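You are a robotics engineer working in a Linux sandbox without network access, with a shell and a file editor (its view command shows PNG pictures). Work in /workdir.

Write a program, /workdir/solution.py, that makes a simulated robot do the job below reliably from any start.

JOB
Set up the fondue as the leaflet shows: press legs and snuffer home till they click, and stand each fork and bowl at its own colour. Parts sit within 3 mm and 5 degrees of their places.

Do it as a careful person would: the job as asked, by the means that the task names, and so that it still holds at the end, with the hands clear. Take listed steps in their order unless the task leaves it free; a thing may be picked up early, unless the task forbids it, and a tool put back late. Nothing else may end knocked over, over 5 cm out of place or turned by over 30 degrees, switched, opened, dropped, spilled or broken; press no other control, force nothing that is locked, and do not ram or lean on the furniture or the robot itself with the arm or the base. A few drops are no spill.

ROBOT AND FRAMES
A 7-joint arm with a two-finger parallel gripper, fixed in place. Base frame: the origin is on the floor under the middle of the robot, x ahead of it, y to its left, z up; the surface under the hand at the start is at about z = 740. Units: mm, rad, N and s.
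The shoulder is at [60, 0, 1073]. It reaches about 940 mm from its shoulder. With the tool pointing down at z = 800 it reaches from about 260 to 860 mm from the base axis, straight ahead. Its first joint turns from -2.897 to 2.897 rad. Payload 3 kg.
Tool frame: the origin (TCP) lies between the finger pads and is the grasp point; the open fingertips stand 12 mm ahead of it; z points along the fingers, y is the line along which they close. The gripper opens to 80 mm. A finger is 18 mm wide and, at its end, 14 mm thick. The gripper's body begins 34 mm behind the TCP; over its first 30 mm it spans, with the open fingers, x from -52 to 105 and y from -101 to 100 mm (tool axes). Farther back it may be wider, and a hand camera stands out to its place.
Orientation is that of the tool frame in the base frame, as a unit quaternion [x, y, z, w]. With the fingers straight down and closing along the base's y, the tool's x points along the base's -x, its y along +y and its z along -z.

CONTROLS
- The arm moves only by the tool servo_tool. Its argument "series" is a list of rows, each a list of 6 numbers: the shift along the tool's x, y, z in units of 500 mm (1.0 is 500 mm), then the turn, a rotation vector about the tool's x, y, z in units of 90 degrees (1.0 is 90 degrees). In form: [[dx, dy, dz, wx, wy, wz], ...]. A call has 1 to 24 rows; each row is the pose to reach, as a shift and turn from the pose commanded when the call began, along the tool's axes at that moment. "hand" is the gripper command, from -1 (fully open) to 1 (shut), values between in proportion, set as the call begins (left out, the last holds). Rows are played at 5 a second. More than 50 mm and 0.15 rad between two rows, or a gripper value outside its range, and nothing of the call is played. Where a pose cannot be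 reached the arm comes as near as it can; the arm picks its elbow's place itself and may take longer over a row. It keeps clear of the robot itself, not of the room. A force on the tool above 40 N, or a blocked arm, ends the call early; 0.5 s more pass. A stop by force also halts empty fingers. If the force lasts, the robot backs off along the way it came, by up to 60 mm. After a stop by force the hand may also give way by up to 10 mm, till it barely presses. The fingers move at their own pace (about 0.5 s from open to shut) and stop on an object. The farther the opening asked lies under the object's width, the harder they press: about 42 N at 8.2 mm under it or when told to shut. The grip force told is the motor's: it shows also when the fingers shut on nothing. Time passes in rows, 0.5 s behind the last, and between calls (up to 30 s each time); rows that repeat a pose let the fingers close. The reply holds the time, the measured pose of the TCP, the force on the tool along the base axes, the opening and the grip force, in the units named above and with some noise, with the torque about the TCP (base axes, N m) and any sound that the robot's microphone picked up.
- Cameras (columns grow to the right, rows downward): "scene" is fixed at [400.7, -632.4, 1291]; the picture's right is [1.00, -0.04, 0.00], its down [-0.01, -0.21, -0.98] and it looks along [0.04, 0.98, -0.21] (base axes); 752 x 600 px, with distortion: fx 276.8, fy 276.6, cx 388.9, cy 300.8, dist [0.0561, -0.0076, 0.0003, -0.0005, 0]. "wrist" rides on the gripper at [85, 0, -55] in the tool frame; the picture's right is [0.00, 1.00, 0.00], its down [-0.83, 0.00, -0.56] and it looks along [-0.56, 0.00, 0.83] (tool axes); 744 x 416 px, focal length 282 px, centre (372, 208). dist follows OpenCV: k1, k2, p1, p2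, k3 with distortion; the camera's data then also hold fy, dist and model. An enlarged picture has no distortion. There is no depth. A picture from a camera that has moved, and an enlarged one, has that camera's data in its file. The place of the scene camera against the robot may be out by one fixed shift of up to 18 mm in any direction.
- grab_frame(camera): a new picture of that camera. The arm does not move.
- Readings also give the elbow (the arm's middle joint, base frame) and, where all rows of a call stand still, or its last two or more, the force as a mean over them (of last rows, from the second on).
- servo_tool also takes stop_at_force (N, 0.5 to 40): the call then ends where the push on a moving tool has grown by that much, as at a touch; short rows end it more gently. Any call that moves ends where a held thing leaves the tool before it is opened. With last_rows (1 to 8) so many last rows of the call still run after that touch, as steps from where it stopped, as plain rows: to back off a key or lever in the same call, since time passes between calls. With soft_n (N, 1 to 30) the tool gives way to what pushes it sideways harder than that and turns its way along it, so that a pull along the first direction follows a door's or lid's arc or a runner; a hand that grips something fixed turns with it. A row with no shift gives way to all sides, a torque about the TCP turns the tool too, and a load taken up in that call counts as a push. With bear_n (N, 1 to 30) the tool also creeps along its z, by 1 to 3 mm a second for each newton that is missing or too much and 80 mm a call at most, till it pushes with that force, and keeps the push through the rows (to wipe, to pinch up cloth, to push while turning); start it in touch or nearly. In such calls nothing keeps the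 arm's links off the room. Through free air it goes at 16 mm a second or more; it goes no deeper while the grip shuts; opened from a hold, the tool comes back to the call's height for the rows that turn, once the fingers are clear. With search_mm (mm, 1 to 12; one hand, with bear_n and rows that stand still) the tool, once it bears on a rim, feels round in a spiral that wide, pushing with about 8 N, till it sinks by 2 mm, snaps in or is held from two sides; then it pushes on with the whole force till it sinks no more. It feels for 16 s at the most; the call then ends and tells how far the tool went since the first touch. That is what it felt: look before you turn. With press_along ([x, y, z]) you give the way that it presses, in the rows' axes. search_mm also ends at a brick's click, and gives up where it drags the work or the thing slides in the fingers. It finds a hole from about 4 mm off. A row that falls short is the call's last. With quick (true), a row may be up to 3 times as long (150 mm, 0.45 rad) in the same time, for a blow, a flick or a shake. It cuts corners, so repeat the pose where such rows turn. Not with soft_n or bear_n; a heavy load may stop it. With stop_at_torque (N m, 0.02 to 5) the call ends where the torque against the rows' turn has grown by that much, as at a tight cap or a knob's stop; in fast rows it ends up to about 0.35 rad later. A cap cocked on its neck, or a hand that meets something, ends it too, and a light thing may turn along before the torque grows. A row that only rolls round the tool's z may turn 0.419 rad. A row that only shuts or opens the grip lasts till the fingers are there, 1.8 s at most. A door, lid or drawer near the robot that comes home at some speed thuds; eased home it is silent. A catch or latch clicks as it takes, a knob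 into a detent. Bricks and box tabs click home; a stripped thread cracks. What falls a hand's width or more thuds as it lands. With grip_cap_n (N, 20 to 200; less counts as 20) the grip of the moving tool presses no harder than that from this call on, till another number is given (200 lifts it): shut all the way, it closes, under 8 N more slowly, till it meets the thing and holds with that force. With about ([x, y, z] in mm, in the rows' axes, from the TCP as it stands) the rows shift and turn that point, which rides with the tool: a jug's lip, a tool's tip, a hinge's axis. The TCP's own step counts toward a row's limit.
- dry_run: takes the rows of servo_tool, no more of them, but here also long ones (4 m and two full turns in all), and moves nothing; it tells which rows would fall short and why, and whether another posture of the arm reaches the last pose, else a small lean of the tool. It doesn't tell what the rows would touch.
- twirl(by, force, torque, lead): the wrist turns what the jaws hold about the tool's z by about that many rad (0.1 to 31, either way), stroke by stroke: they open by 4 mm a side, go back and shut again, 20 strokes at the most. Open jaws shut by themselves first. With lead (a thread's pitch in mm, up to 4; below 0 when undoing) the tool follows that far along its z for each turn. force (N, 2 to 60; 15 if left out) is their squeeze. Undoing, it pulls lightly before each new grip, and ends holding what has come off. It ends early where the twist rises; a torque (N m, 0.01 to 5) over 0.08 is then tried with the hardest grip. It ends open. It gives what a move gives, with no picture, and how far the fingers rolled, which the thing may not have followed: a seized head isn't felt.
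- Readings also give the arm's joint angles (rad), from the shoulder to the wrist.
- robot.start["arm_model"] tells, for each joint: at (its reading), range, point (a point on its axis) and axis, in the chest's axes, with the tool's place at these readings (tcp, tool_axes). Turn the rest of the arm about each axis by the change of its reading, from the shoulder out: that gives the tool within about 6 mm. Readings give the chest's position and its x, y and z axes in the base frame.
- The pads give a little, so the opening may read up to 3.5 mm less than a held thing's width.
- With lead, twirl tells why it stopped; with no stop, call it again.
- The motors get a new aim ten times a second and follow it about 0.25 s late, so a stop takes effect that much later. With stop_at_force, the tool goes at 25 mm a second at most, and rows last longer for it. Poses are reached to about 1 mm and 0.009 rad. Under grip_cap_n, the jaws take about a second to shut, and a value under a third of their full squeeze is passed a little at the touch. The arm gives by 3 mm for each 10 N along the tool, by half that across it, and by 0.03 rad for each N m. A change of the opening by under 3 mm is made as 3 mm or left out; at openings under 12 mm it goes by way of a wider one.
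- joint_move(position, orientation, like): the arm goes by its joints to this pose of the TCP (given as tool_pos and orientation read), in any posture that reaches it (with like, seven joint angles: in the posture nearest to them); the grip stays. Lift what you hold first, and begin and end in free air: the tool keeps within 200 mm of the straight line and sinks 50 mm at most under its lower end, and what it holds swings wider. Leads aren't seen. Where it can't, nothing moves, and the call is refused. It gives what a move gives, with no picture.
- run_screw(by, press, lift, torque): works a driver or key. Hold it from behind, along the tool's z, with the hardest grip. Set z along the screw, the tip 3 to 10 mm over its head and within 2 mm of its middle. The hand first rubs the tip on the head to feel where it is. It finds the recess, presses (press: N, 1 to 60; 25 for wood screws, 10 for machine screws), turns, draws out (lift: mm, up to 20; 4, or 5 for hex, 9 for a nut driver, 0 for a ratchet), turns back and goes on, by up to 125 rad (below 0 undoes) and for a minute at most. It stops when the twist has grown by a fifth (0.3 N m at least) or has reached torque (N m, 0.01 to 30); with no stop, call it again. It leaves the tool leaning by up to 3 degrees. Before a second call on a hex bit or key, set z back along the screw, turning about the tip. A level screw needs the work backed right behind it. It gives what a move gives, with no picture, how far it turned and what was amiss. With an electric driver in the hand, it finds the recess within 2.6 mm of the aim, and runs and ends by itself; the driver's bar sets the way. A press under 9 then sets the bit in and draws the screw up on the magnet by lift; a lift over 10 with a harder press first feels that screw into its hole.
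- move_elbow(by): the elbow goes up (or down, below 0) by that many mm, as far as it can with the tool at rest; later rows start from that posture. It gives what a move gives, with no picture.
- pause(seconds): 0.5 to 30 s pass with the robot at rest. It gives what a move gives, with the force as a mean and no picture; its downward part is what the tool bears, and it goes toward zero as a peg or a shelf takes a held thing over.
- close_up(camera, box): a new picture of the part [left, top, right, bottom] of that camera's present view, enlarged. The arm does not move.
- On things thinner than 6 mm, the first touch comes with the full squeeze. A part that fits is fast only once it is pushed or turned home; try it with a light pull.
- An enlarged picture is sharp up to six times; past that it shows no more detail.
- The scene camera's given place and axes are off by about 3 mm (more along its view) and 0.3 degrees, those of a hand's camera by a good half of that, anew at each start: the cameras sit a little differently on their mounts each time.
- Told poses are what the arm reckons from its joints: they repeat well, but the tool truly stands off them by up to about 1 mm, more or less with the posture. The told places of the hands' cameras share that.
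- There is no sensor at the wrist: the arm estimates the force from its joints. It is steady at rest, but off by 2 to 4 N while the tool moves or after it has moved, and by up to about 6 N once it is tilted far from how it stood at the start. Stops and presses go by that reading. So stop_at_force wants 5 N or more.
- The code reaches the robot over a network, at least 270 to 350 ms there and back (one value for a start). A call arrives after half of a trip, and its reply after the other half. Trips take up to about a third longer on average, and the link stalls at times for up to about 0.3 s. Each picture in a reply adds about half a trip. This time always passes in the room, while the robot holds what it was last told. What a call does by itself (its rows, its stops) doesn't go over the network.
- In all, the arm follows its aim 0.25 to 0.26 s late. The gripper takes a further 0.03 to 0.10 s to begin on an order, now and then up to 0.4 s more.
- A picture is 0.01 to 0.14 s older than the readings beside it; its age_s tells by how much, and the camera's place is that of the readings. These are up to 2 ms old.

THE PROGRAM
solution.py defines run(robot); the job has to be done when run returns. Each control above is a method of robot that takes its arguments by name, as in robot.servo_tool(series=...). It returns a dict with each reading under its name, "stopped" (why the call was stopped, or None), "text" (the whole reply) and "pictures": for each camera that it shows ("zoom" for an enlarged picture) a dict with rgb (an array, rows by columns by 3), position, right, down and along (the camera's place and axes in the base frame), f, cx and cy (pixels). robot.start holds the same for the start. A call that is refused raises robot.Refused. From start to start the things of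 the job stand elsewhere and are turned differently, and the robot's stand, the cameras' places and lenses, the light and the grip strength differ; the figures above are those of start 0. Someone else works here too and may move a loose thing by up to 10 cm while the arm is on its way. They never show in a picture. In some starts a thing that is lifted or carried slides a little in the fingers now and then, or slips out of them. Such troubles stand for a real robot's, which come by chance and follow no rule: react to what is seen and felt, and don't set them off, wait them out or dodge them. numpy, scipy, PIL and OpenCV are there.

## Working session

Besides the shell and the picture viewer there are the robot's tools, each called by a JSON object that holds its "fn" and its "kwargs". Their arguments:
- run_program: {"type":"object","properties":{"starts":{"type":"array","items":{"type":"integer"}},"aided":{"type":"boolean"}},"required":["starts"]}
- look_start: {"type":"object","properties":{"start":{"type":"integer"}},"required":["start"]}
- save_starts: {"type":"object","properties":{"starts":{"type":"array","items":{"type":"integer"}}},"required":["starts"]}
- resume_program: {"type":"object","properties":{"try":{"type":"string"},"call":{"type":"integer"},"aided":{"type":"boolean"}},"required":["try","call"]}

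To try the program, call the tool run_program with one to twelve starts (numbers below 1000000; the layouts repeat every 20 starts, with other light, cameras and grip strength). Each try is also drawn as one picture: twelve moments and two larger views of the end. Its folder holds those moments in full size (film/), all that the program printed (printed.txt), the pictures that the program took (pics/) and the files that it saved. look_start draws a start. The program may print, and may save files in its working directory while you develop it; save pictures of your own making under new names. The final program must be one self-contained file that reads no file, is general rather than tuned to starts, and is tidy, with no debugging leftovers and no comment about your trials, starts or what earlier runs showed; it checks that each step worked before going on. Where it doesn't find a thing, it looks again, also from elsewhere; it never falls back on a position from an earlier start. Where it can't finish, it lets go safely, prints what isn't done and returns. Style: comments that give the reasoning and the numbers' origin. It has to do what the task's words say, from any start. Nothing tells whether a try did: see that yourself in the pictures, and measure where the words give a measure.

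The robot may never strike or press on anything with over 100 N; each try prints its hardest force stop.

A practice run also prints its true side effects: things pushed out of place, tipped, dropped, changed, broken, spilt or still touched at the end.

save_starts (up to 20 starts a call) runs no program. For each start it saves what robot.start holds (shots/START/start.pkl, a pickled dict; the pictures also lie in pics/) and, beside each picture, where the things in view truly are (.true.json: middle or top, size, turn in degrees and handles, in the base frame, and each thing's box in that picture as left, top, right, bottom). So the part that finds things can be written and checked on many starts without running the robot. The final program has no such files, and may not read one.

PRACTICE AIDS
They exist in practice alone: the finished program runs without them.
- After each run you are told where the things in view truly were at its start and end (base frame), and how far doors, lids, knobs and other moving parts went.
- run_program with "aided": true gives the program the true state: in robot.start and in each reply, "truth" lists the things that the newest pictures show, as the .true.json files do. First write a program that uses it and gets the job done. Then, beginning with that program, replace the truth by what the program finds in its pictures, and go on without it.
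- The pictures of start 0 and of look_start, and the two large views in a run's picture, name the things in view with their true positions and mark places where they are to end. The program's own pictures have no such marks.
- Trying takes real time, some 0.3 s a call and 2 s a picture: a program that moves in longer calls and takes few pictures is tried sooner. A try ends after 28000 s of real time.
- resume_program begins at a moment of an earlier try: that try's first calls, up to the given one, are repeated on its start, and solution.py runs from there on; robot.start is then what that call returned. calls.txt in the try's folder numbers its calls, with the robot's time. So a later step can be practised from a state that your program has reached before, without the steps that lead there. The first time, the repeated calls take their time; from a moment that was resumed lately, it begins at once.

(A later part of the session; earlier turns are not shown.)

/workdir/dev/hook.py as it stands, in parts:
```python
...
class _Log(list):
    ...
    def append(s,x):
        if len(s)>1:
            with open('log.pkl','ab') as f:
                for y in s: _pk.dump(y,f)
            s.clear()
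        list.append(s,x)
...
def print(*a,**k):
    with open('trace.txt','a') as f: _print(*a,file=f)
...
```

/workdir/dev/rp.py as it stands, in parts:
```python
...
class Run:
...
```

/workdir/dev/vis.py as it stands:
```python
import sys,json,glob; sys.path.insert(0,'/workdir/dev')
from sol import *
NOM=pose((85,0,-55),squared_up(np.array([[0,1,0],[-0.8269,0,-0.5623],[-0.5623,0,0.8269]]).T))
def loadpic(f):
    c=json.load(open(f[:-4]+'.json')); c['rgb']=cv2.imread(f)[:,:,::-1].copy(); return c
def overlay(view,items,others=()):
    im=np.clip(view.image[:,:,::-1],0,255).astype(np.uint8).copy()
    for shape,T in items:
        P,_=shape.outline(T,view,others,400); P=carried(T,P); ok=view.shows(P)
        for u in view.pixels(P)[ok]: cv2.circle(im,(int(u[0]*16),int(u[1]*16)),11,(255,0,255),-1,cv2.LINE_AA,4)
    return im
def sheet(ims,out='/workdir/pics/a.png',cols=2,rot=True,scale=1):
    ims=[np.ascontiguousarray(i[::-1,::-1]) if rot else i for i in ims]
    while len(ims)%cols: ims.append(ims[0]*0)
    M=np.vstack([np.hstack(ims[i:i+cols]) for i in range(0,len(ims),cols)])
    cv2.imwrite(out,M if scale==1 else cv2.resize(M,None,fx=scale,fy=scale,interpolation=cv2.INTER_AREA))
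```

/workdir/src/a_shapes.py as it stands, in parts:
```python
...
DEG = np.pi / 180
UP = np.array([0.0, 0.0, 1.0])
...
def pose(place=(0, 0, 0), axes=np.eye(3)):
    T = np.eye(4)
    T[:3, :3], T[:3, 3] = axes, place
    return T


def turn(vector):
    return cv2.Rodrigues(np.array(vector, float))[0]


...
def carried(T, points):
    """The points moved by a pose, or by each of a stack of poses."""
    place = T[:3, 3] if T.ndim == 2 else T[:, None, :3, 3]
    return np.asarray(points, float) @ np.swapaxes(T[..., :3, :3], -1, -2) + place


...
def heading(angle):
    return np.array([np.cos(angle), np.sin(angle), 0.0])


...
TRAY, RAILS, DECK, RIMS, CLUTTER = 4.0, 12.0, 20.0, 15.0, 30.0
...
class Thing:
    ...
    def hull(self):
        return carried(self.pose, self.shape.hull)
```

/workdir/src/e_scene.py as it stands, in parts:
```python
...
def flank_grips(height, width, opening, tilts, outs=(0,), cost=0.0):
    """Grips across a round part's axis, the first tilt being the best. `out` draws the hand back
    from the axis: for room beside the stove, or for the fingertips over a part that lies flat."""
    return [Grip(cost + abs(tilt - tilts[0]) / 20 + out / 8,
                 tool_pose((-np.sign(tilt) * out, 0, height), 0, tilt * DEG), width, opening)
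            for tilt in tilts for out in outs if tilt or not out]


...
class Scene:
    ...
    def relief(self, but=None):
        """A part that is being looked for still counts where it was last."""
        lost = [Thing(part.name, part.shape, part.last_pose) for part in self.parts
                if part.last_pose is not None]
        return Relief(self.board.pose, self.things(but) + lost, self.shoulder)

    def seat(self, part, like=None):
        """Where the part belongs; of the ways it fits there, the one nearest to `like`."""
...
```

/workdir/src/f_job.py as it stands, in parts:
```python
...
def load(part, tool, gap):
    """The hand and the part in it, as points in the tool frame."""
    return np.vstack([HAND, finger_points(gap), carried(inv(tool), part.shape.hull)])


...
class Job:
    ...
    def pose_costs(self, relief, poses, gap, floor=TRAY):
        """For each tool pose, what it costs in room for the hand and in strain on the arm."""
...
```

```bash
cd /workdir; cat dev/t_bowls.py | head -30; grep -E "PLAN (yellow|red) fork.*NONE" runs/031_start6[03]/trace.txt | head -4; grep -E "BOARD|SITS .* fork" runs/031_start60/trace.txt | head -30; grep -E "BOARD|SITS .* fork" runs/031_start63/trace.txt | head -8; grep -n "def lying" -A6 src/a_shapes.py; grep -n "def tool_pose" -A10 src/a_shapes.py; grep -E "cand .* fork" runs/031_start60/trace.txt | head -6 | cut -c1-120
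```

```text
from rp import *
import re,sys
def setup(d,k):
    r=Run(d); j=r.job; txt=open(d+'/trace.txt').read()
    for p in r.P[:14+k]: p.pose=r.scene.seat(p); p.done=True
    for p in r.P[14+k:]:
        m=re.search(r'\[(\d+) \S+ PLAN %s \((\S+) (\S+) (\S+)'%p.name,txt); p.pose=r.B@pose([float(x) for x in m.groups()[1:]])
        if p is r.P[14+k]: n=int(m[1])
    e=[x[2] for x in r.log[:n+1] if 'joint angles' in x[2]][-1]; j.arm.read(e); j.arm.aim=j.arm.tool
    return r,j
if __name__=='__main__':
  for d in sorted(glob.glob('/workdir/runs/030*'))[:6]:
    for k in range(3):
        r,j=setup(d,k); p=r.P[14+k]; t=time.time(); pl=j.plan(p,r.scene.seat(p))
        W=(r.iB@np.array(pl.way))[:,:3,3]
        print(d[-7:],p.name,'%.1fs cost %.2f grip %.1f'%(time.time()-t,pl.cost,pl.grip.cost),r.b(pl.pick),r.b(pl.way[-1]),len(W),'miny %.0f'%W[:,1].min(),W[len(W)//2].round())
        if k==0:
            rel=r.scene.relief(p)
            for eff,way in rel.carries(pl.pick,pl.place,load(p,pl.grip.tool,pl.grip.width),leave(p,pl.grip)):
                W=(r.iB@np.array(way))[:,:3,3]
                print('      eff %.2f'%eff,W[len(W)//2].round(),'arr %.2f'%j.arrival(rel,shifted(pl.pick,UP*HOVER),[pl.pick,*way,pl.place])[0])
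runs/031_start60/trace.txt:[348 1079s] PLAN yellow fork (-7.8 133.2 26.2 lean 92.1 yaw 89) NONE 0.2s
runs/031_start60/trace.txt:[699 1871s] PLAN yellow fork (-8.0 132.9 22.5 lean 91.0 yaw 89) NONE 0.4s
runs/031_start60/trace.txt:[1267 2953s] PLAN yellow fork (-7.8 132.6 26.3 lean 92.0 yaw 89) NONE 0.2s
runs/031_start60/trace.txt:[1569 3543s] PLAN yellow fork (-8.4 132.7 25.0 lean 91.6 yaw 89) NONE 0.2s
[13 32s] BOARD [381.1 314.3 740.3] -46.07 mount [ 1.4   0.99 -2.84] [-0.0025  0.0014 -0.0003] ['white fork', 'purple fork', 'yellow fork', 'green fork', 'blue fork', 'red fork', 'green bowl', 'yellow bowl', 'red bowl']
[251 835s]   SITS white fork True off [ 2.1 -8.  -0.4]
[299 957s]   SITS purple fork True off [ 1.2 -4.5 -0.2]
[379 1168s]   SITS green fork True off [-6.2  6.3 -1. ]
[402 1241s]   SITS blue fork True off [-7.4  1.8 -0.7]
[424 1310s]   SITS red fork True off [-3.2  1.6 -0.3]
[441 1350s]   SITS red fork False off [ 4.1 -6.6 -0.8]
[469 1406s]   SITS red fork False off [ 6.8  1.6 -0.3]
[491 1446s]   SITS red fork True off [-0.8  0.2 -0.1]
[506 1473s]   SITS green fork False off [-5.9  6.3 -1. ]
[519 1492s]   SITS green fork False off [-5.9  6.4 -0.6]
[546 1551s]   SITS green fork False off [ 2.   3.1 -0. ]
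[565 1591s]   SITS green fork False off [-5.6 -4.9 -0.6]
[590 1636s]   SITS green fork False off [ 5.6  5.3 -0.4]
[614 1686s]   SITS green fork False off [-5.4 -5.2 -0.4]
[642 1742s]   SITS green fork False off [ 5.6  5.4 -0.2]
[665 1786s]   SITS green fork True off [ 0.3  0.4 -0. ]
[727 1930s]   SITS purple fork False off [ 8.1 -0.5 -0.6]
[768 2017s]   SITS purple fork False off [-5.7 -2.7 -1. ]
[790 2057s]   SITS purple fork False off [ 4.7  0.8 -0.6]
[819 2123s]   SITS purple fork False off [-5.4 -2.8 -0.5]
[839 2160s]   SITS purple fork False off [-5.  -4.7 -0.9]
[867 2225s]   SITS purple fork False off [-5.3 -3.9 -0.7]
[887 2262s]   SITS purple fork False off [ 7.2  2.3 -0.6]
[933 2345s]   SITS purple fork False off [-6.5 -1.  -0.4]
[954 2382s]   SITS purple fork False off [ 7.2  2.1 -0.6]
[976 2428s]   SITS purple fork False off [-6.8 -0.5 -0.3]
[999 2468s]   SITS white fork False off [7.  1.4 0. ]
[1019 2505s]   SITS white fork False off [ 7.4  0.7 -0.2]
[1043 2547s]   SITS white fork False off [ 7.6  0.1 -0.3]
[13 44s] BOARD [466.8 324.  740.2] -45.12 mount [0.48 0.09 2.01] [ 0.0007 -0.0006 -0.0001] ['white fork', 'purple fork', 'yellow fork', 'green fork', 'blue fork', 'red fork', 'green bowl', 'yellow bowl', 'red bowl']
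[254 838s]   SITS white fork True off [ 0.7 -8.4 -0.7]
[283 917s]   SITS purple fork True off [ 2.9 -7.2 -0.6]
[307 989s]   SITS yellow fork True off [ 5.4 -6.2 -0.3]
[332 1067s]   SITS green fork True off [ 6.2 -6.2 -0.4]
[356 1152s]   SITS blue fork True off [ 2.1 -7.1 -0.5]
[470 1422s]   SITS blue fork False off [-6.9 -1.7 -0.7]
[490 1463s]   SITS blue fork False off [ 6.5  2.4 -0.2]
98:def lying(angle, z):
99-    """The pose at height z whose z axis is level and points to the bearing `angle`."""
100-    return pose(UP * z, np.c_[heading(angle + np.pi / 2), UP, heading(angle)])
101-
102-
103-def upright(T):
104-    """The pose turned by the least angle that makes its z axis vertical."""
124:def tool_pose(place, facing, tilt=0.0):
125-    """The tool with its camera looking towards the bearing `facing`, and the fingers tilted that
126-    way from straight down. A positive tilt thus brings the camera low, a negative one high."""
127-    z = heading(facing) * np.sin(tilt) - UP * np.cos(tilt)
128-    x = -heading(facing) * np.cos(tilt) - UP * np.sin(tilt)
129-    return pose(place, np.c_[x, np.cross(z, x), z])
130-
131-
132-# ---------------------------------------------------------------------------------------------
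133-# The set's parts. All sizes were triangulated from enlarged pictures (to about 0.2 mm). A part's
134-# origin is the middle of its foot and its z points up, as it stands in the finished set.
[16 58s]    cand red fork v16 6.9s (-422.7 82.1 23.6 lean 89.9 yaw 1) 0.73 | (-422.6 82.9 23.8 lean 89.9 yaw 1) 0.71 | (
[16 63s]    cand blue fork v16 5.0s (-391.4 83.1 24.0 lean 89.9 yaw 1) 0.72 | (-391.3 83.1 24.8 lean 90.2 yaw 1) 0.72 | 
[16 68s]    cand green fork v16 5.7s (-360.4 83.1 24.3 lean 90.1 yaw 1) 0.65 | (-360.3 83.1 23.6 lean 89.8 yaw 1) 0.65 |
[17 81s]    cand green fork v17 7.3s (-360.1 83.1 23.8 lean 90.0 yaw 1) 0.59 | (-360.1 83.1 23.9 lean 90.1 yaw 1) 0.58 |
[17 89s]    cand yellow fork v16 8.2s (-329.3 84.8 23.7 lean 89.8 yaw 1) 0.80 | (-329.4 84.9 24.3 lean 90.0 yaw 1) 0.75 
[17 97s]    cand purple fork v16 7.9s (-298.3 84.3 23.6 lean 89.8 yaw 1) 0.65 | (-298.6 84.3 23.8 lean 90.0 yaw 1) 0.64 
```

```bash
cd /workdir; awk -F'[][ ]' '$2>=296 && $2<=345' runs/031_start60/trace.txt | cut -c1-200
```

```text
[299 957s]    see board v299 (0.2 0.0 0.3 lean 0.0 yaw 0) score 0.86 moved [ 0.1 -0.1  0.3]
[299 957s]    see purple fork v299 (65.0 99.5 19.9 lean 2.4 yaw 61) score 0.77 moved [ 0.9 -0.2 -0.1]
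[299 957s]   at seat True off [ 1.2 -4.5 -0.2] lean 2.4 tip [ 0.9 -0.2 -0.1] top in tool [-31.2   0.4  16.4] tcp-tip 2.2
[299 957s]   SITS purple fork True off [ 1.2 -4.5 -0.2]
[299 958s] PLAN yellow fork (-329.3 83.3 23.8 lean 89.8 yaw 1) 0.9s cost 7.45 grip 0.25 pick (-326.2 -90.6 26.5 lean 160.2 yaw -89) end (20.5 116.1 261.0 lean 110.0 yaw -8) n 2
[304 973s]    see yellow fork v304 (-328.7 82.4 23.0 lean 89.6 yaw 1) score 0.79 moved [-0.3 -1.1 -0.9]
[308 980s]    see yellow fork v308 (-328.7 82.7 23.4 lean 89.9 yaw 1) score 0.66 moved [0.2 0.2 0.4]
[309 982s]   took gap 10.9 held [0.4 0.  0.6]
[311 990s]    held yellow fork v311 shift [0. 0. 0.] turn [-0. -0. -0.] score 0.64 (-328.0 82.0 257.2 lean 89.8 yaw 1) WHOLE
[312 998s]     servo_tool STOP stopped in row 17: the held thing left the tool; the commanded pose is now  [] z 1001.5 gap 0.0
[312 998s] MISHAP in bring stopped in row 17: the held thing left the tool
[320 1012s]    see board v320 (-0.0 -0.9 -0.1 lean 0.0 yaw -0) score 0.83 moved [-0.7 -0.6 -0.1]
[320 1013s]    see yellow fork v320 (21.7 116.3 20.2 lean 3.7 yaw 83) score 0.37 moved [-0.2  1.   0.2]
[320 1013s]   at seat False off [0.5 0.8 0.1] lean 0.0 tip [0.5 0.8 0.1] top in tool [30.4  2.1 21.7] tcp-tip -2.2
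[325 1025s]    see board v325 (0.2 -0.4 0.1 lean 0.0 yaw 0) score 0.84 moved [-0.2 -0.4  0.1]
[325 1025s]    see yellow fork v325 (22.8 112.9 20.1 lean 5.5 yaw 82) score 0.27 moved [-1.9 -2.2  0.1]
[325 1025s]   at seat False off [ 0.8  1.2 -0. ] lean 0.0 tip [ 0.8  1.2 -0. ] top in tool [30.3  2.1 22.2] tcp-tip -2.1
[325 1025s] MISHAP in check it is not at its seat
[329 1031s]    cand yellow fork v329 0.8s (-98.2 371.4 24.2 lean 90.1 yaw 9) 0.11
[332 1041s]    jump err 0.41
[336 1047s]    cand yellow fork v336 1.1s (160.8 332.2 24.4 lean 90.0 yaw -8) 0.16 | (124.0 332.0 25.2 lean 90.1 yaw 6) 0.15 | (63.1 337.6 23.7 lean 90.0 yaw 8) 0.10
[341 1057s]    cand yellow fork v341 0.2s 
[343 1064s]    cand yellow fork v343 3.7s (-7.6 134.7 16.4 lean 89.3 yaw 88) 0.88 | (277.5 193.1 19.6 lean 93.2 yaw -91) 0.32 | (321.5 175.7 24.2 lean 93.8 yaw -75) 0.30
```

```bash
cd /workdir; ls shots | head -30; python3 - <<'E'
import json,glob,numpy as np
f=sorted(glob.glob('/workdir/shots/0/**/*.true.json',recursive=True)); print(f)
d=json.load(open(f[0]))
print(str(d)[:1500])
E
dev/x <<'E'
from rp import *
def case(d,k,T,up):
    r=Run(d); j=r.job
    for p in r.P[:8]: p.pose=r.scene.seat(p); p.done=True
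    for i in up: p=r.P[8+i]; p.pose=r.scene.seat(p); p.done=True
    p=r.P[8+k]; p.pose=r.B@T
    rel=r.scene.relief(p)
    floor=min(TRAY,p.hull[:,2].min()-r.B[2,3])
    for h in (20,50,80,110,140,155,174,190,203):
        w=12 if h>130 else 4.3
        row=[]
        for tilt in (-30,-45,-60,-75,-90,75,60,45,30):
            best=np.inf
            for out in (2,5,8.5):
                g=flank_grips(h,w,w+5.5,(tilt,),(out,))[0]
                picks=p.pose@p.spins@g.tool
                best=min(best,j.pose_costs(rel,picks,g.opening,floor).min())
            row.append(best)
        print(d[-2:],h,np.array(row))
def ly(x,y,z,lean_,b): return pose((x,y,z),np.c_[heading(b+np.pi/2),UP,heading(b)]@turn(((lean_-90)*DEG,0,0)))
T=ly(-7.8,133,24,91,-1*DEG); print(carried(T,UP*210)); case('/workdir/runs/031_start60',2,T,(0,1))
T=ly(-47,-17,50,101,105*DEG); print(carried(T,UP*210)); case('/workdir/runs/031_start63',5,T,(0,1,2,3,4))
E
```

```text
0
1
10
11
12
13
14
15
16
17
18
19
2
3
4
5
6
7
8
9
900001
900002
900003
900004
900005
900006
['/workdir/shots/0/pics/000_scene.true.json', '/workdir/shots/0/pics/000_wrist.true.json']
{'time_s': 0.0, 'things': [{'name': 'fondue board', 'centre': [382.0, 315.0, 777.0], 'size': [280.0, 280.0, 75.0], 'yaw': -46.0, 'tilt': 0, 'foot_top_z': [740.0, 815.0], 'box': [333, 355, 408, 410]}, {'name': 'fondue burner', 'centre': [580.0, -49.0, 761.0], 'size': [56.0, 56.0, 35.0], 'yaw': -45.0, 'tilt': 0, 'foot_top_z': [744.0, 779.0], 'box': [436, 443, 459, 472]}, {'name': 'pot ring', 'centre': [504.0, 76.0, 756.0], 'size': [146.0, 146.0, 9.0], 'yaw': -45.0, 'tilt': 0, 'foot_top_z': [752.0, 761.0], 'box': [386, 408, 436, 445]}, {'name': 'fondue pot', 'centre': [628.0, 190.0, 781.0], 'size': [176.0, 130.0, 75.0], 'yaw': -45.0, 'tilt': 0, 'foot_top_z': [744.0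, 819.0], 'box': [420, 375, 472, 415]}, {'name': 'fondue fork', 'centre': [73.0, 602.0, 764.0], 'size': [12.0, 12.0, 210.0], 'yaw': -45.0, 'tilt': 90, 'foot_top_z': [758.0, 770.0], 'box': [285, 346, 326, 361]}, {'name': 'fondue fork', 'centre': [95.0, 580.0, 764.0], 'size': [12.0, 12.0, 210.0], 'yaw': -45.0, 'tilt': 90, 'foot_top_z': [758.0, 770.0], 'box': [288, 348, 330, 364]}, {'name': 'fondue fork', 'centre': [117.0, 558.0, 764.0], 'size': [12.0, 12.0, 210.0], 'yaw': -45.0, 'tilt': 90, 'foot_top_z': [758.0, 770.0], 'box': [292, 349, 333, 365]}, {'name': 'fondue fork', 'centre': [139.0, 536.0, 764.0], 'size': [12.0, 12.0, 210.0], 'yaw': -45.0, 'tilt': 90, 'foot_top_z': [758.0, 770.0], 'box': [296, 351, 337, 367]}, {'name': 'fondue fork', 'centre': [161.0, 514.0, 764.0], 'size': [12.0, 12.0, 210.0], 'yaw': -45.0, 'til
[202.14 129.34  20.33]
60 20 [inf inf inf inf inf inf inf inf inf]
60 50 [inf inf inf inf inf inf inf inf inf]
60 80 [inf inf inf inf inf inf inf inf inf]
60 110 [inf inf inf inf inf inf inf inf inf]
60 140 [inf inf inf inf inf inf inf inf inf]
60 155 [inf inf inf inf inf inf inf inf inf]
60 174 [inf inf inf inf inf inf inf inf inf]
60 190 [inf inf inf inf inf inf inf inf inf]
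60 203 [inf inf inf inf inf inf inf inf inf]
[-100.35  182.12    9.93]
63 20 [inf inf inf inf inf inf inf inf inf]
63 50 [inf inf inf inf inf inf inf inf inf]
63 80 [inf inf inf inf inf inf inf inf inf]
63 110 [inf inf inf inf inf inf inf inf inf]
63 140 [inf inf inf inf inf inf inf inf inf]
63 155 [inf inf inf inf inf inf inf inf inf]
63 174 [inf inf inf inf inf inf inf inf inf]
63 190 [inf inf inf inf inf inf inf inf inf]
63 203 [inf inf inf inf inf inf inf inf inf]
```

```bash
cd /workdir; grep -nE "MISHAP|NONE|no grip|cost inf" runs/031_start*/trace.txt | cut -c1-170 | grep -v "NONE" | head -60; cat dev/sum.py | head -40
```

```text
runs/031_start60/trace.txt:51:[54 312s] MISHAP in lift stopped in row 5: the held thing left the tool
runs/031_start60/trace.txt:179:[265 867s] MISHAP in lift stopped in row 4: the held thing left the tool
runs/031_start60/trace.txt:205:[312 998s] MISHAP in bring stopped in row 17: the held thing left the tool
runs/031_start60/trace.txt:213:[325 1025s] MISHAP in check it is not at its seat
runs/031_start60/trace.txt:221:yellow fork: no grip takes it to its seat
runs/031_start60/trace.txt:328:[491 1447s] PLANR blue fork (-61.9 100.2 18.8 lean 6.0 yaw 117) 0.4s cost inf None
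runs/031_start60/trace.txt:329:blue fork: no grip takes it to its seat
runs/031_start60/trace.txt:335:[499 1459s] MISHAP in take the fingers met something
runs/031_start60/trace.txt:346:[512 1484s] MISHAP in take the fingers met something
runs/031_start60/trace.txt:512:yellow fork: no grip takes it to its seat
runs/031_start60/trace.txt:1036:yellow fork: no grip takes it to its seat
runs/031_start60/trace.txt:1310:yellow fork: no grip takes it to its seat
runs/031_start60/trace.txt:1578:yellow fork: no grip takes it to its seat
runs/031_start60/trace.txt:1639:yellow fork: no grip takes it to its seat
runs/031_start60/trace.txt:1667:[2008 4565s] MISHAP in lift stopped in row 5: the held thing left the tool
runs/031_start60/trace.txt:1707:[2085 4825s] MISHAP in lift stopped in row 4: the held thing left the tool
runs/031_start60/trace.txt:1785:yellow fork: no grip takes it to its seat
runs/031_start60/trace.txt:1793:yellow fork: no grip takes it to its seat
runs/031_start60/trace.txt:1824:yellow fork: no grip takes it to its seat
runs/031_start60/trace.txt:1833:yellow fork: no grip takes it to its seat
runs/031_start60/trace.txt:1862:yellow fork: no grip takes it to its seat
runs/031_start60/trace.txt:1871:yellow fork: no grip takes it to its seat
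runs/031_start60/trace.txt:1938:yellow fork: no grip takes it to its seat
runs/031_start60/trace.txt:1946:yellow fork: no grip takes it to its seat
runs/031_start60/trace.txt:1978:yellow fork: no grip takes it to its seat
runs/031_start60/trace.txt:1989:yellow fork: no grip takes it to its seat
runs/031_start60/trace.txt:2018:yellow fork: no grip takes it to its seat
runs/031_start60/trace.txt:2027:yellow fork: no grip takes it to its seat
runs/031_start63/trace.txt:124:[179 614s] MISHAP in lift stopped in row 4: the held thing left the tool
runs/031_start63/trace.txt:247:[386 1231s] MISHAP in check it is not at its seat
runs/031_start63/trace.txt:255:[398 1249s] MISHAP in check it is not at its seat
runs/031_start63/trace.txt:263:red fork: no grip takes it to its seat
runs/031_start63/trace.txt:274:red fork: no grip takes it to its seat
runs/031_start63/trace.txt:784:red fork: no grip takes it to its seat
runs/031_start63/trace.txt:793:red fork: no grip takes it to its seat
runs/031_start63/trace.txt:894:red fork: no grip takes it to its seat
runs/031_start63/trace.txt:903:red fork: no grip takes it to its seat
runs/031_start63/trace.txt:1013:red fork: no grip takes it to its seat
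runs/031_start63/trace.txt:1024:red fork: no grip takes it to its seat
runs/031_start63/trace.txt:1054:red fork: no grip takes it to its seat
runs/031_start63/trace.txt:1066:red fork: no grip takes it to its seat
runs/031_start63/trace.txt:1097:red fork: no grip takes it to its seat
runs/031_start63/trace.txt:1108:red fork: no grip takes it to its seat
runs/031_start63/trace.txt:1175:red fork: no grip takes it to its seat
runs/031_start63/trace.txt:1186:red fork: no grip takes it to its seat
runs/031_start63/trace.txt:1218:red fork: no grip takes it to its seat
runs/031_start63/trace.txt:1239:red fork: no grip takes it to its seat
runs/031_start63/trace.txt:1270:red fork: no grip takes it to its seat
runs/031_start63/trace.txt:1282:red fork: no grip takes it to its seat
runs/031_start64/trace.txt:34:[30 251s] MISHAP in take it is not where it was
runs/031_start69/trace.txt:819:[992 2464s] MISHAP in lift stopped in row 4: the held thing left the tool
runs/031_start70/trace.txt:941:[1097 2536s] PLANR red fork (-97.1 66.3 20.7 lean 3.4 yaw 122) 0.4s cost inf None
runs/031_start70/trace.txt:942:red fork: no grip takes it to its seat
runs/031_start71/trace.txt:160:[229 743s] MISHAP in take the arm fell 6 mm short
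runs/031_start71/trace.txt:183:[269 852s] MISHAP in lift stopped in row 6: the held thing left the tool
runs/031_start72/trace.txt:536:[683 1776s] PLANR blue fork (-64.1 100.5 20.1 lean 4.8 yaw 85) 0.4s cost inf None
runs/031_start72/trace.txt:537:blue fork: no grip takes it to its seat
runs/031_start72/trace.txt:1164:[1360 3097s] PLANR blue fork (-65.0 97.3 20.5 lean 5.0 yaw 87) 0.4s cost inf None
runs/031_start72/trace.txt:1165:blue fork: no grip takes it to its seat
runs/031_start72/trace.txt:1206:[1417 3236s] MISHAP in followed_pad it is not between the fingers
"""sum.py DIR...: short account of a dev run"""
import sys,re,glob
for d in sys.argv[1:]:
  for f in sorted(glob.glob('/workdir/runs/%s*/trace.txt'%d)):
    L=open(f).read().split('\n'); print('==',f.split('/')[-2],[l for l in L if ' END ' in l])
    out=[]
    for l in L:
        if 'SITS' in l:
            m=re.search(r'\[(\d+) (\d+)s\]\s+SITS (.*) (True|False) off (.*)',l); out.append('%s@%s%s'%(m[3].replace(' fork','F').replace(' bowl','B').replace(' ',''),m[1],'' if m[4]=='True' else '!'))
        elif re.search(r'MISHAP|^[a-zA-Z]|thud|passed its|REFUSED|left the tool|SURVEY missing \[.+\]|NONE',l): out.append('\n  '+l[:170]+'\n  ')
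    print(' '.join(out))
```

```bash
cd /workdir; awk -F'[][ ]' '$2>=491 && $2<=522' runs/031_start60/trace.txt | cut -c1-200
```

```text
[491 1446s]    see board v491 (0.2 0.1 0.7 lean 0.0 yaw 0) score 0.70 moved [ 0.2 -0.1  0.7]
[491 1446s]    see red fork v491 (-97.8 66.8 19.9 lean 0.4 yaw 73) score 0.72 moved [-1.5  0.2 -0.1]
[491 1446s]   at seat True off [-0.8  0.2 -0.1] lean 0.4 tip [-1.5  0.2 -0.1] top in tool [ 0.9  0.4 32.6] tcp-tip 0.3
[491 1446s]   SITS red fork True off [-0.8  0.2 -0.1]
[491 1447s] PLANR blue fork (-61.9 100.2 18.8 lean 6.0 yaw 117) 0.4s cost inf None
[491 1447s] PLANR green fork (-20.6 117.0 18.5 lean 6.5 yaw 91) 0.5s cost 0.64 (-43.2 116.6 218.3 lean 173.5 yaw 91)
[495 1452s]    see board v495 (-0.4 -0.0 -0.6 lean 0.0 yaw -0) score 0.74 moved [-0.3  0.3 -0.6]
[495 1452s]    see green fork v495 (-19.7 115.9 20.1 lean 6.3 yaw 91) score 0.69 moved [ 2.  -2.   0.1]
[495 1452s]   at seat True off [-5.8  6.5 -0.5] lean 6.3 tip [ 2.  -2.   0.1] top in tool [-1.1 -6.9 68. ] tcp-tip -22.6
[499 1459s]     servo_tool STOP stopped in row 3: the force on the tool changed by as much as was asked; th [] z 983.8 gap 24.3
[499 1459s] MISHAP in take the fingers met something
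[506 1473s]    see board v506 (-0.0 -0.2 -0.1 lean 0.0 yaw 0) score 0.57 moved [-0.2 -0.1 -0.1]
[506 1473s]    see green fork v506 (-19.5 115.8 19.6 lean 6.4 yaw 91) score 0.74 moved [ 2.1 -2.2 -0.4]
[506 1473s]   at seat True off [-5.9  6.3 -1. ] lean 6.4 tip [ 2.1 -2.2 -0.4] top in tool [  1.  -14.7  16.6] tcp-tip -5.0
[506 1473s]   SITS green fork False off [-5.9  6.3 -1. ]
[506 1473s] PLANR green fork (-19.5 115.8 19.6 lean 6.4 yaw 89) 0.5s cost 0.65 (-41.9 116.0 219.4 lean 173.6 yaw 89)
[510 1478s]    see board v510 (-0.2 0.3 0.0 lean 0.0 yaw -0) score 0.71 moved [0.1 0.3 0. ]
[510 1478s]    see green fork v510 (-19.7 115.7 20.3 lean 6.3 yaw 89) score 0.75 moved [ 1.8 -2.1  0.3]
[510 1479s]   at seat True off [-5.9  6.4 -0.3] lean 6.3 tip [ 1.8 -2.1  0.3] top in tool [-0.8 -7.3 69.6] tcp-tip -22.4
[512 1484s]     servo_tool STOP stopped in row 3: the force on the tool changed by as much as was asked; th [] z 982.6 gap 24.2
[512 1484s] MISHAP in take the fingers met something
[519 1492s]    see board v519 (0.0 -0.1 -0.1 lean 0.0 yaw 0) score 0.58 moved [-0.  -0.1 -0.1]
[519 1492s]    see green fork v519 (-19.8 115.6 20.0 lean 6.2 yaw 89) score 0.75 moved [ 1.7 -2.1 -0. ]
[519 1492s]   at seat True off [-5.9  6.4 -0.6] lean 6.2 tip [ 1.7 -2.1 -0. ] top in tool [  0.9 -14.6  16.7] tcp-tip -4.8
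[519 1492s]   SITS green fork False off [-5.9  6.4 -0.6]
[519 1493s] PLANR green fork (-19.8 115.6 20.0 lean 6.2 yaw 88) 0.5s cost 0.65 (-41.6 116.3 219.8 lean 173.8 yaw 88)
```

```bash
cd /workdir; python3 dev/sum.py 031_start7 031_start64 | cut -c1-1500; grep -c PLANR runs/031*/trace.txt; tail -qn1 runs/031*/calls.txt
```

```text
== 031_start70 ['[1345 2973s] END cpu 304 mem 430']
burner@52 snuffer@74 leg1@98 leg2@121 leg3@144 leg4@168 ring@188 pot@214 whiteF@241 purpleF@274 yellowF@296 greenF@320 blueF@344 redF@367 redF@396! redF@429! redF@457! redF@478! redF@502! redF@546! redF@577! redF@606! redF@642! redF@674! blueF@697 greenF@726 yellowF@746 purpleF@768! purpleF@799! purpleF@821! purpleF@862 whiteF@900! whiteF@923! whiteF@944! whiteF@967! whiteF@986! whiteF@1010! whiteF@1034! whiteF@1055! whiteF@1082 whiteF@1086 purpleF@1089 yellowF@1092 greenF@1094 blueF@1097! 
  red fork: no grip takes it to its seat
   blueF@1122 whiteF@1126 purpleF@1129 yellowF@1132 greenF@1134 blueF@1137 redF@1141! redF@1165! redF@1194! redF@1231 whiteF@1235 purpleF@1238 yellowF@1241 greenF@1244 blueF@1246 redF@1249 greenB@1270 yellowB@1294 redB@1315 greenB@1319 yellowB@1322 redB@1325 whiteF@1328 purpleF@1331 yellowF@1334 greenF@1336 blueF@1339 redF@1342 pot@1345 
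  The fondue is set up.
  
== 031_start71 ['[979 2426s] END cpu 246 mem 363']
burner@46 snuffer@67 leg1@90 leg2@118 leg3@146 leg4@171 ring@195 pot@219 
  [229 743s] MISHAP in take the arm fell 6 mm short
   
  white fork: the arm fell 6 mm short
   whiteF@259 
  [269 852s]     servo_tool STOP stopped in row 6: the held thing left the tool; the commanded pose is now t [] z 840.2 gap 0.0
   
  [269 852s] MISHAP in lift stopped in row 6: the held thing left the tool
   
  purple fork: stopped in row 6: the held thing left the tool
   purpleF@301 yellowF@324 greenF@352 blueF@380 redF@403 redF@439! redF@483 blueF@512 greenF@554! greenF@576! greenF@597 yellowF@617! yellowF@638! yellowF@664! yellowF@688! yellowF@725 purpleF@746! purpleF@774! purpleF@816 whiteF@837! whiteF@860 whiteF@864 purpleF@867 yellowF@870 greenF@873 blueF@875 redF@877 
  [880 2199s]    REFUSED joint_move it found no way there; nothing moved {'position': [387.8, 525.34, 1120.0], 'like': [2.5, 0.76, -1.64, 1.99, 0.5, 0.86, 0.6]} from [ 0.54
   greenB@907 yellowB@931 redB@950 greenB@954 yellowB@957 redB@960 whiteF@963 purpleF@966 yellowF@969 greenF@972 blueF@974 redF@977 pot@979 
  The fondue is set up.
  
== 031_start72 ['[1673 3774s] END cpu 352 mem 389']
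burner@48 snuffer@70 leg1@93 leg2@118 leg3@142 leg4@167 ring@187 pot@208 whiteF@230 purpleF@251 yellowF@274 greenF@296 blueF@317 redF@339 redF@375! redF@415! redF@447! redF@489! redF@512! redF@548! redF@575! redF@619! redF@640! redF@662! blueF@683! 
  blue fork: no grip takes it to its seat
   greenF@719 yellowF@749! yellowF@774 purpleF@801! purpleF@824! purpleF@851! purpleF@890! purpleF@937 whiteF@960! whiteF@981! whiteF@1006! whiteF@1026! whiteF@1063 whiteF@1067 purpleF@1070 yellowF@1073 greenF@1076! blueF@1080! redF@1102! redF@1126! redF@1157! redF@1178! redF@1202! redF@1234! redF@1262! redF@1287! redF@1315! redF@1335! blueF@1360! 
  blue fork: no grip takes it to its seat
   greenF@1395! 
  [1417 3236s] MISHAP in followed_pad it is not between the fingers
   
  green fork: it is not between the fingers
   greenF@1424! whiteF@1428 purpleF@1431 yellowF@1434 greenF@1437 blueF@1441! redF@1466 blueF@1497! blueF@1517! blueF@1537! blueF@1557 whiteF@1561 purpleF@1564 yellowF@1567 greenF@1570 blueF@1572 redF@1574 greenB@1595 yellowB@1621 redB@1643 greenB@1647 yellowB@1650 redB@1653 whiteF@1656 purpleF@1659 yellowF@1662 greenF@1665 blueF@1668 redF@1671 pot@1673 
  The fondue is set up.
  
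== 031_start73 ['[1001 2951s] END cpu 436 mem 396']
burner@49 snuffer@72 
  [83 404s]     servo_tool STOP stopped in row 5: the held thing left the tool; the commanded pose is now t [] z 868.6 gap 0.0
   
  [83 404s] MISHAP in lift stopped in row 5: the held thing left the tool
   
  leg 1: stopped in row 5: the held thing left the tool
   leg1@119 
  [129 508s]     servo_tool STOP stopped in row 5: the held thing left the tool; the commanded pose is now t [] z 868.5 gap 0.0
   
  [129 508s] MISHAP in lift stopped in row 5: the held thing left the tool
   
  leg 2: stopped in row 5: the held thing left the tool
   leg2@164 leg3@185 leg4@210 ring@234 pot@257 whiteF@280 purpleF@306 yellowF@329 greenF@351 blueF@377 redF@405 redF@443! redF@469! redF@487 blueF@524! blueF@558 greenF@581 yellowF@601 purpleF@630! purpleF@673! purpleF@709! purpleF@728! purpleF@755 whiteF@780! whiteF@810 whiteF@814 purpleF@817 yellowF@820 greenF@822 blueF@824 redF@827 
  [862 2511s]     servo_tool STOP stopped in row 4: the held thing left the tool; the commanded pose is now t [] z 820.9 gap 0.0
   
  [862 2511s] MISHAP in lift stopped in row 4: the held thing left the tool
   
  green bowl: stopped in row 4: the held thing left the tool
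   greenB@894 
  [899 2604s]    REFUSED joint_move it found no way there; nothing moved {'position': [467.58, 295.75, 1120.0], 'like': [2.64, 0.77, -2.12, 2.45, 1.04, 0.81, -0.72]} from [
   
  [901 2605s]    REFUSED joint_move it found no way there; nothing moved {'position': [467.58, 295.75, 1120.0], 'like': [-0.48, -0.75, 1.01, 2.46, 1.02, 0.8, -0.7]} from [ 
   
  [901 2605s] MISHAP in go the arm finds no posture for it
   
  yellow bowl: the arm finds no posture for it
   
  [907 2671s]    REFUSED joint_move it found no way there; nothing moved {'position': [467.58, 295.75, 1120.0], 'like': [-0.48, -0.75, 1.01, 2.46, 1.02, 0.8, -0.7]} from [ 
   
  [909 2672s]    REFUSED joint_move it found no way there; nothing moved {'position': [467.58, 295.75, 1120.0], 'like': [2.64, 0.77, -2.12, 2.45, 1.04, 0.81, -0.72]} from [
   
  [909 2672s] MISHAP in go the arm finds no posture for it
   
  yellow bowl: the arm finds no posture for it
   
  [915 2729s]    REFUSED joint_move it found no way there; nothing moved {'position': [467.58, 295.75, 1120.0], 'like': [-0.48, -0.75, 1.01, 2.46, 1.02, 0.8, -0.7]} from [ 
   
  [917 2730s]    REFUSED joint_move it found no way there; nothing moved {'position': [467.58, 295.75, 1120.0], 'like': [2.64, 0.77, -2.12, 2.45, 1.04, 0.81, -0.72]} from [
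   
  [917 2730s] MISHAP in go the arm finds no posture for it
   
  yellow bowl: the arm finds no posture for it
   yellowB@946 redB@972 greenB@976 yellowB@979 redB@982 whiteF@985 purpleF@988 yellowF@991 greenF@994 blueF@996 redF@998 pot@1001 
  The fondue is set up.
  
== 031_start74 ['[1159 2745s] END cpu 278 mem 358']
burner@46 snuffer@69 leg1@90 leg2@114 leg3@138 leg4@162 ring@182 pot@204 whiteF@227 purpleF@251 yellowF@277 greenF@306 blueF@330 redF@353 redF@392! redF@416 blueF@445 greenF@488! greenF@532! greenF@561! greenF@597 yellowF@625! yellowF@652! yellowF@679! yellowF@717 purpleF@750! purpleF@771! purpleF@796! purpleF@826! purpleF@854 whiteF@878! whiteF@916! whiteF@943! whiteF@980! whiteF@1022! whiteF@1042 whiteF@1046 purpleF@1049 yellowF@1052 greenF@1055 blueF@1057 redF@1060 greenB@1083 yellowB@1107 redB@1131 greenB@1135 yellowB@1138 redB@1141 whiteF@1144 purpleF@1147 yellowF@1149 greenF@1152 blueF@1154 redF@1157 pot@1159 
  The fondue is set up.
  
== 031_start75 ['[1382 3181s] END cpu 322 mem 390']
burner@47 snuffer@68 leg1@90 leg2@113 leg3@136 leg4@161 ring@185 pot@205 whiteF@227 purpleF@255 yellowF@281 greenF@305 blueF@327 redF@352 redF@381! redF@412! redF@438! redF@465! redF@494! redF@530! redF@553 blueF@574! blueF@605! blueF@632! blueF@662! blueF@684! blueF@725! blueF@763 greenF@799 yellowF@826! yellowF@850 purpleF@889! purpleF@910! purpleF@949 whiteF@976! whiteF@1002! whiteF@1034! whiteF@1062! whiteF@1089! whiteF@1110! whiteF@1138! whiteF@1181! whiteF@1211! whiteF@1234 whiteF@1238 purpleF@1241 yellowF@1244 greenF@1247 blueF@1250 redF@1253 
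  [1256 2909s]    REFUSED joint_move it found no way there; nothing moved {'position': [313.57, 556.53, 1120.0], 'like': [-0.48, -0.64, 1.53, 2.01, 0.29, 0.85, 0.81]} from 
   greenB@1278 yellowB@1300 
  [1301 3032s] MISHAP in go the arm finds no posture for it
   
  red bowl: the arm finds no posture for it
   redB@1328! redB@1351 greenB@1355 yellowB@1358 redB@1361 whiteF@1364 purpleF@1367 yellowF@1370 greenF@1373 blueF@1376 redF@1379 pot@1382 
  The fondue is set up.
  
== 031_start64 ['[977 2459s] END cpu 239 mem 412']

  [30 251s] MISHAP in take it is not where it was
   
  burner: it is not where it was
   burner@58 snuffer@81 leg1@104 leg2@126 leg3@153 leg4@177 ring@202 pot@222 whiteF@250 purpleF@272 yellowF@294 greenF@316 blueF@339 redF@361 redF@391! redF@429! redF@452 blueF@490! blueF@511! blueF@532 greenF@567 yellowF@607! yellowF@643! yellowF@662 purpleF@690! purpleF@717 whiteF@739! whiteF@759! whiteF@784! whiteF@808! whiteF@826! whiteF@859 whiteF@863 purpleF@866 yellowF@869 greenF@872 blueF@875 redF@878 greenB@899 yellowB@923 redB@947 greenB@951 yellowB@954 redB@957 whiteF@960 purpleF@963 yellowF@966 greenF@969 blueF@972 redF@974 pot@977 
  The fondue is set up.
  
runs/031_start60/trace.txt:53
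runs/031_start63/trace.txt:22
runs/031_start64/trace.txt:18
runs/031_start66/trace.txt:10
runs/031_start68/trace.txt:20
runs/031_start69/trace.txt:20
runs/031_start70/trace.txt:31
runs/031_start71/trace.txt:16
runs/031_start72/trace.txt:44
runs/031_start73/trace.txt:14
runs/031_start74/trace.txt:22
runs/031_start75/trace.txt:30
2642 4210.2 s close_up
1726 2851.2 s close_up
977 1548.3 s close_up
709 1229.6 s close_up
1073 1613.9 s close_up
1052 1672.3 s close_up
1345 1919.7 s close_up
978 1579.2 s close_up
1673 2382.9 s close_up
995 1947.4 s close_up
1159 1753.9 s close_up
1381 2065.3 s close_up
```

```bash
cd /workdir; awk -F'[][ ]' '$2>=890 && $2<=930' runs/031_start73/trace.txt | cut -c1-260; echo; awk -F'[][ ]' '$2>=1296 && $2<=1352' runs/031_start75/trace.txt | cut -c1-200
```

```text
[890 2575s]     servo_tool STOP stopped in row 10: the force on the tool changed by as much as was asked; t [] z 789.1 gap 55.0
[890 2575s]   put off [-0.5  0.5  1.2]
[894 2582s]    see board v894 (0.4 0.0 0.1 lean 0.0 yaw -0) score 0.79 moved [ 0.  -0.4  0.1]
[894 2582s]    see green bowl v894 (67.5 -81.5 19.6 lean 0.2 yaw 47) score 0.80 moved [-0.2  0.7 -0.4]
[894 2582s]   at seat True off [-0.3  0.6 -0.4] lean 0.2
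[894 2582s]   SITS green bowl True off [-0.3  0.6 -0.4]
[894 2592s] PLAN yellow bowl (-216.4 -33.7 3.5 lean 0.1 yaw -8) 10.2s cost 9.34 grip 0.50 pick (-213.9 -36.9 32.5 lean 150.0 yaw -53) end (-1.5 -109.7 81.0 lean 150.0 yaw -112) n 17
[899 2604s]    REFUSED joint_move it found no way there; nothing moved {'position': [467.58, 295.75, 1120.0], 'like': [2.64, 0.77, -2.12, 2.45, 1.04, 0.81, -0.72]} from [ 0.819 -0.965 -1.157  2.402 -0.866  0.843 -0.028]
[901 2605s]    REFUSED joint_move it found no way there; nothing moved {'position': [467.58, 295.75, 1120.0], 'like': [-0.48, -0.75, 1.01, 2.46, 1.02, 0.8, -0.7]} from [ 0.819 -0.965 -1.157  2.402 -0.866  0.843 -0.028]
[901 2605s] MISHAP in go the arm finds no posture for it
[904 2617s] PLAN yellow bowl (-216.4 -33.7 3.5 lean 0.1 yaw -8) 8.9s cost 10.27 grip 0.50 pick (-213.9 -36.9 32.5 lean 150.0 yaw -53) end (-1.5 -109.7 81.0 lean 150.0 yaw -112) n 17
[904 2629s] PLAN yellow bowl (394.2 -121.2 3.9 lean 0.1 yaw 1) 12.1s cost 11.42 grip 0.80 pick (393.3 -125.1 32.9 lean 155.9 yaw -104) end (-1.1 -109.9 95.2 lean 156.0 yaw -105) n 2
[904 2639s] PLAN yellow bowl (393.1 -31.1 3.8 lean 0.2 yaw -0) 9.4s cost 12.09 grip 0.50 pick (391.6 -34.7 32.9 lean 150.2 yaw -113) end (-1.5 -109.7 95.2 lean 150.0 yaw -112) n 17
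[904 2646s] PLAN yellow bowl (256.5 79.7 4.5 lean 0.1 yaw 1) 7.6s cost 17.93 grip 0.80 pick (258.1 76.1 33.5 lean 156.0 yaw -67) end (-1.1 -109.9 145.4 lean 156.0 yaw -105) n 17
[907 2671s]    REFUSED joint_move it found no way there; nothing moved {'position': [467.58, 295.75, 1120.0], 'like': [-0.48, -0.75, 1.01, 2.46, 1.02, 0.8, -0.7]} from [ 0.817 -0.958 -1.159  2.402 -0.862  0.838 -0.033]
[909 2672s]    REFUSED joint_move it found no way there; nothing moved {'position': [467.58, 295.75, 1120.0], 'like': [2.64, 0.77, -2.12, 2.45, 1.04, 0.81, -0.72]} from [ 0.817 -0.958 -1.159  2.402 -0.862  0.838 -0.033]
[909 2672s] MISHAP in go the arm finds no posture for it
[912 2684s] PLAN yellow bowl (-216.4 -33.7 3.5 lean 0.1 yaw -8) 9.0s cost 11.27 grip 0.50 pick (-213.9 -36.9 32.5 lean 150.0 yaw -53) end (-1.5 -109.7 81.0 lean 150.0 yaw -112) n 17
[912 2692s] PLAN yellow bowl (394.2 -121.2 3.9 lean 0.1 yaw 1) 8.2s cost 11.42 grip 0.80 pick (393.3 -125.1 32.9 lean 155.9 yaw -104) end (-1.1 -109.9 95.2 lean 156.0 yaw -105) n 2
[912 2700s] PLAN yellow bowl (393.1 -31.1 3.8 lean 0.2 yaw -0) 8.0s cost 12.09 grip 0.50 pick (391.6 -34.7 32.9 lean 150.2 yaw -113) end (-1.5 -109.7 95.2 lean 150.0 yaw -112) n 17
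[912 2708s] PLAN yellow bowl (256.5 79.7 4.5 lean 0.1 yaw 1) 7.9s cost 18.93 grip 0.80 pick (258.1 76.1 33.5 lean 156.0 yaw -67) end (-1.1 -109.9 145.4 lean 156.0 yaw -105) n 17
[915 2729s]    REFUSED joint_move it found no way there; nothing moved {'position': [467.58, 295.75, 1120.0], 'like': [-0.48, -0.75, 1.01, 2.46, 1.02, 0.8, -0.7]} from [ 0.82  -0.963 -1.159  2.4   -0.867  0.843 -0.028]
[917 2730s]    REFUSED joint_move it found no way there; nothing moved {'position': [467.58, 295.75, 1120.0], 'like': [2.64, 0.77, -2.12, 2.45, 1.04, 0.81, -0.72]} from [ 0.82  -0.963 -1.159  2.4   -0.867  0.843 -0.028]
[917 2730s] MISHAP in go the arm finds no posture for it
[920 2743s] PLAN yellow bowl (-216.4 -33.7 3.5 lean 0.1 yaw -8) 10.0s cost 11.38 grip 1.50 pick (-218.3 -37.1 32.5 lean 134.1 yaw 60) end (-2.0 -109.5 81.0 lean 134.0 yaw 60) n 17
[920 2753s] PLAN yellow bowl (394.2 -121.2 3.9 lean 0.1 yaw 1) 9.8s cost 11.42 grip 0.80 pick (393.3 -125.1 32.9 lean 155.9 yaw -104) end (-1.1 -109.9 95.2 lean 156.0 yaw -105) n 2
[920 2761s] PLAN yellow bowl (393.1 -31.1 3.8 lean 0.2 yaw -0) 8.3s cost 12.09 grip 0.50 pick (391.6 -34.7 32.9 lean 150.2 yaw -113) end (-1.5 -109.7 95.2 lean 150.0 yaw -112) n 17
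[920 2768s] PLAN yellow bowl (256.5 79.7 4.5 lean 0.1 yaw 1) 7.1s cost 19.93 grip 0.80 pick (258.1 76.1 33.5 lean 156.0 yaw -67) end (-1.1 -109.9 145.4 lean 156.0 yaw -105) n 17
[923 2794s]    jump err 0.06
[926 2798s]    jump err 0.02
[929 2808s]    see yellow bowl v929 (-213.6 -32.5 3.9 lean 0.1 yaw -7) score 0.95 moved [ 1.2 -2.8  0.4]

[1296 3017s]     servo_tool STOP stopped in row 10: the force on the tool changed by as much as was asked; t [] z 789.6 gap 54.8
[1296 3017s]   put off [0.3 0.1 0. ]
[1300 3023s]    see board v1300 (0.0 0.0 -0.2 lean 0.0 yaw -0) score 0.86 moved [ 0.  -0.  -0.2]
[1300 3023s]    see yellow bowl v1300 (0.4 -106.0 19.9 lean 0.3 yaw 67) score 0.97 moved [ 0.3 -0.3 -0.1]
[1300 3023s]   at seat True off [ 0.2 -0.3 -0.1] lean 0.3
[1300 3023s]   SITS yellow bowl True off [ 0.2 -0.3 -0.1]
[1300 3027s] PLAN red bowl (-214.3 -109.3 3.9 lean 0.1 yaw -1) 4.2s cost 3.82 grip 0.50 pick (-215.8 -113.0 32.9 lean 150.0 yaw -113) end (-71.6 -83.2 81.0 lean 150.0 yaw -150) n 2
[1301 3032s]    DRY would fall short: row 4, 6, 7 (row 4: the arm would meet the robot's body; short by 51.0 mm and 0.0 rad; another posture of the arm reaches the last pose)
[1301 3032s] MISHAP in go the arm finds no posture for it
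[1304 3043s] PLAN red bowl (-214.3 -109.3 3.9 lean 0.1 yaw -1) 8.1s cost 5.00 grip 1.50 pick (-217.5 -111.7 32.9 lean 134.0 yaw 37) end (-71.3 -83.6 81.0 lean 134.0 yaw 38) n 2
[1307 3052s]    see red bowl v1307 (-213.9 -109.1 3.9 lean 0.1 yaw -1) score 0.94 moved [ 0.4 -0.1 -0. ]
[1310 3058s]    see red bowl v1310 (-213.7 -109.3 3.9 lean 0.1 yaw -1) score 0.92 moved [ 0.1 -0.3  0. ]
[1311 3060s]   took gap 54.5 held [0.1 0.  0.7]
[1313 3065s]    held red bowl v1313 shift [ 0. -0.  0.] turn [ 0. -0.  0.] score 0.93 (-214.3 -109.2 51.7 lean 0.3 yaw -1) WHOLE
[1316 3072s]    held red bowl v1316 shift [-0.1 -0.1  0. ] turn [-0.2  0.3  0. ] score 0.93 (-68.3 -80.7 37.3 lean 0.2 yaw -0) 
[1316 3072s]    see board v1316 (1.9 -0.2 1.6 lean 0.0 yaw 0) score 0.48 moved [ 1.2 -1.4  1.6]
[1318 3076s]   aligned off [-0.2  0.4 16.3] lean 0.2
[1319 3082s]     servo_tool STOP stopped in row 12: the force on the tool changed by as much as was asked; t [] z 789.6 gap 54.5
[1319 3082s]   put off [-0.5  0.9 -1.6]
[1323 3088s]    see board v1323 (-1.8 -0.8 0.7 lean 0.0 yaw -0) score 0.52 moved [-1.8  0.7  0.7]
[1323 3088s]    see red bowl v1323 (-66.8 -80.0 17.6 lean 0.5 yaw -1) score 0.97 moved [ 1.8 -0.  -2.4]
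[1323 3088s]   at seat True off [ 1.6  0.  -2.4] lean 0.6
[1328 3098s]    see board v1328 (-0.1 1.8 -0.1 lean 0.0 yaw -0) score 0.49 moved [ 1.2  1.3 -0.1]
[1328 3098s]    see red bowl v1328 (-66.9 -82.1 17.4 lean 0.0 yaw 0) score 0.89 moved [ 0.3 -1.5 -2.6]
[1328 3099s]   at seat True off [ 0.3 -1.5 -2.6] lean 0.0
[1328 3099s]   SITS red bowl False off [ 0.3 -1.5 -2.6]
[1328 3099s] PLAN red bowl (-66.9 -82.1 17.4 lean 0.0 yaw 0) 0.8s cost 4.67 grip 0.50 pick (-70.4 -84.1 46.4 lean 150.0 yaw -150) end (-71.6 -83.2 81.0 lean 150.0 yaw -150) n 2
[1333 3106s]    see red bowl v1333 (-66.8 -81.8 17.4 lean 0.1 yaw -0) score 0.93 moved [ 0.3  0.1 -0.1]
[1337 3113s]    see red bowl v1337 (-67.3 -82.2 17.8 lean 0.1 yaw 2) score 0.69 moved [-0.7  0.1  0.4]
[1339 3118s]   took gap 55.2 held [-0.  -0.  -0.4]
[1341 3123s]    held red bowl v1341 shift [ 0. -0. -0.] turn [ 0. -0.  0.] score 0.77 (-66.9 -81.9 52.4 lean 0.1 yaw 2) WHOLE
[1344 3129s]    held red bowl v1344 shift [-0.6  0.2 -0.7] turn [ 0.2 -1.7  0.2] score 0.87 (-67.8 -80.3 39.1 lean 1.7 yaw -0) 
[1344 3129s]    see board v1344 (-0.0 -0.6 -2.2 lean 0.0 yaw -0) score 0.75 moved [-0.4 -0.4 -2.2]
[1346 3132s]   aligned off [-0.  -0.3 15.7] lean 0.2
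[1347 3136s]     servo_tool STOP stopped in row 10: the force on the tool changed by as much as was asked; t [] z 789.3 gap 55.2
[1347 3136s]   put off [-0.1 -0.2  1.6]
[1351 3142s]    see board v1351 (-0.0 -0.0 0.0 lean 0.0 yaw 0) score 0.81 moved [-0. -0.  0.]
[1351 3143s]    see red bowl v1351 (-68.2 -81.1 19.9 lean 0.1 yaw -1) score 0.89 moved [-0.   0.1 -0.1]
[1351 3143s]   at seat True off [-0.   0.1 -0.1] lean 0.1
[1351 3143s]   SITS red bowl True off [-0.   0.1 -0.1]
```

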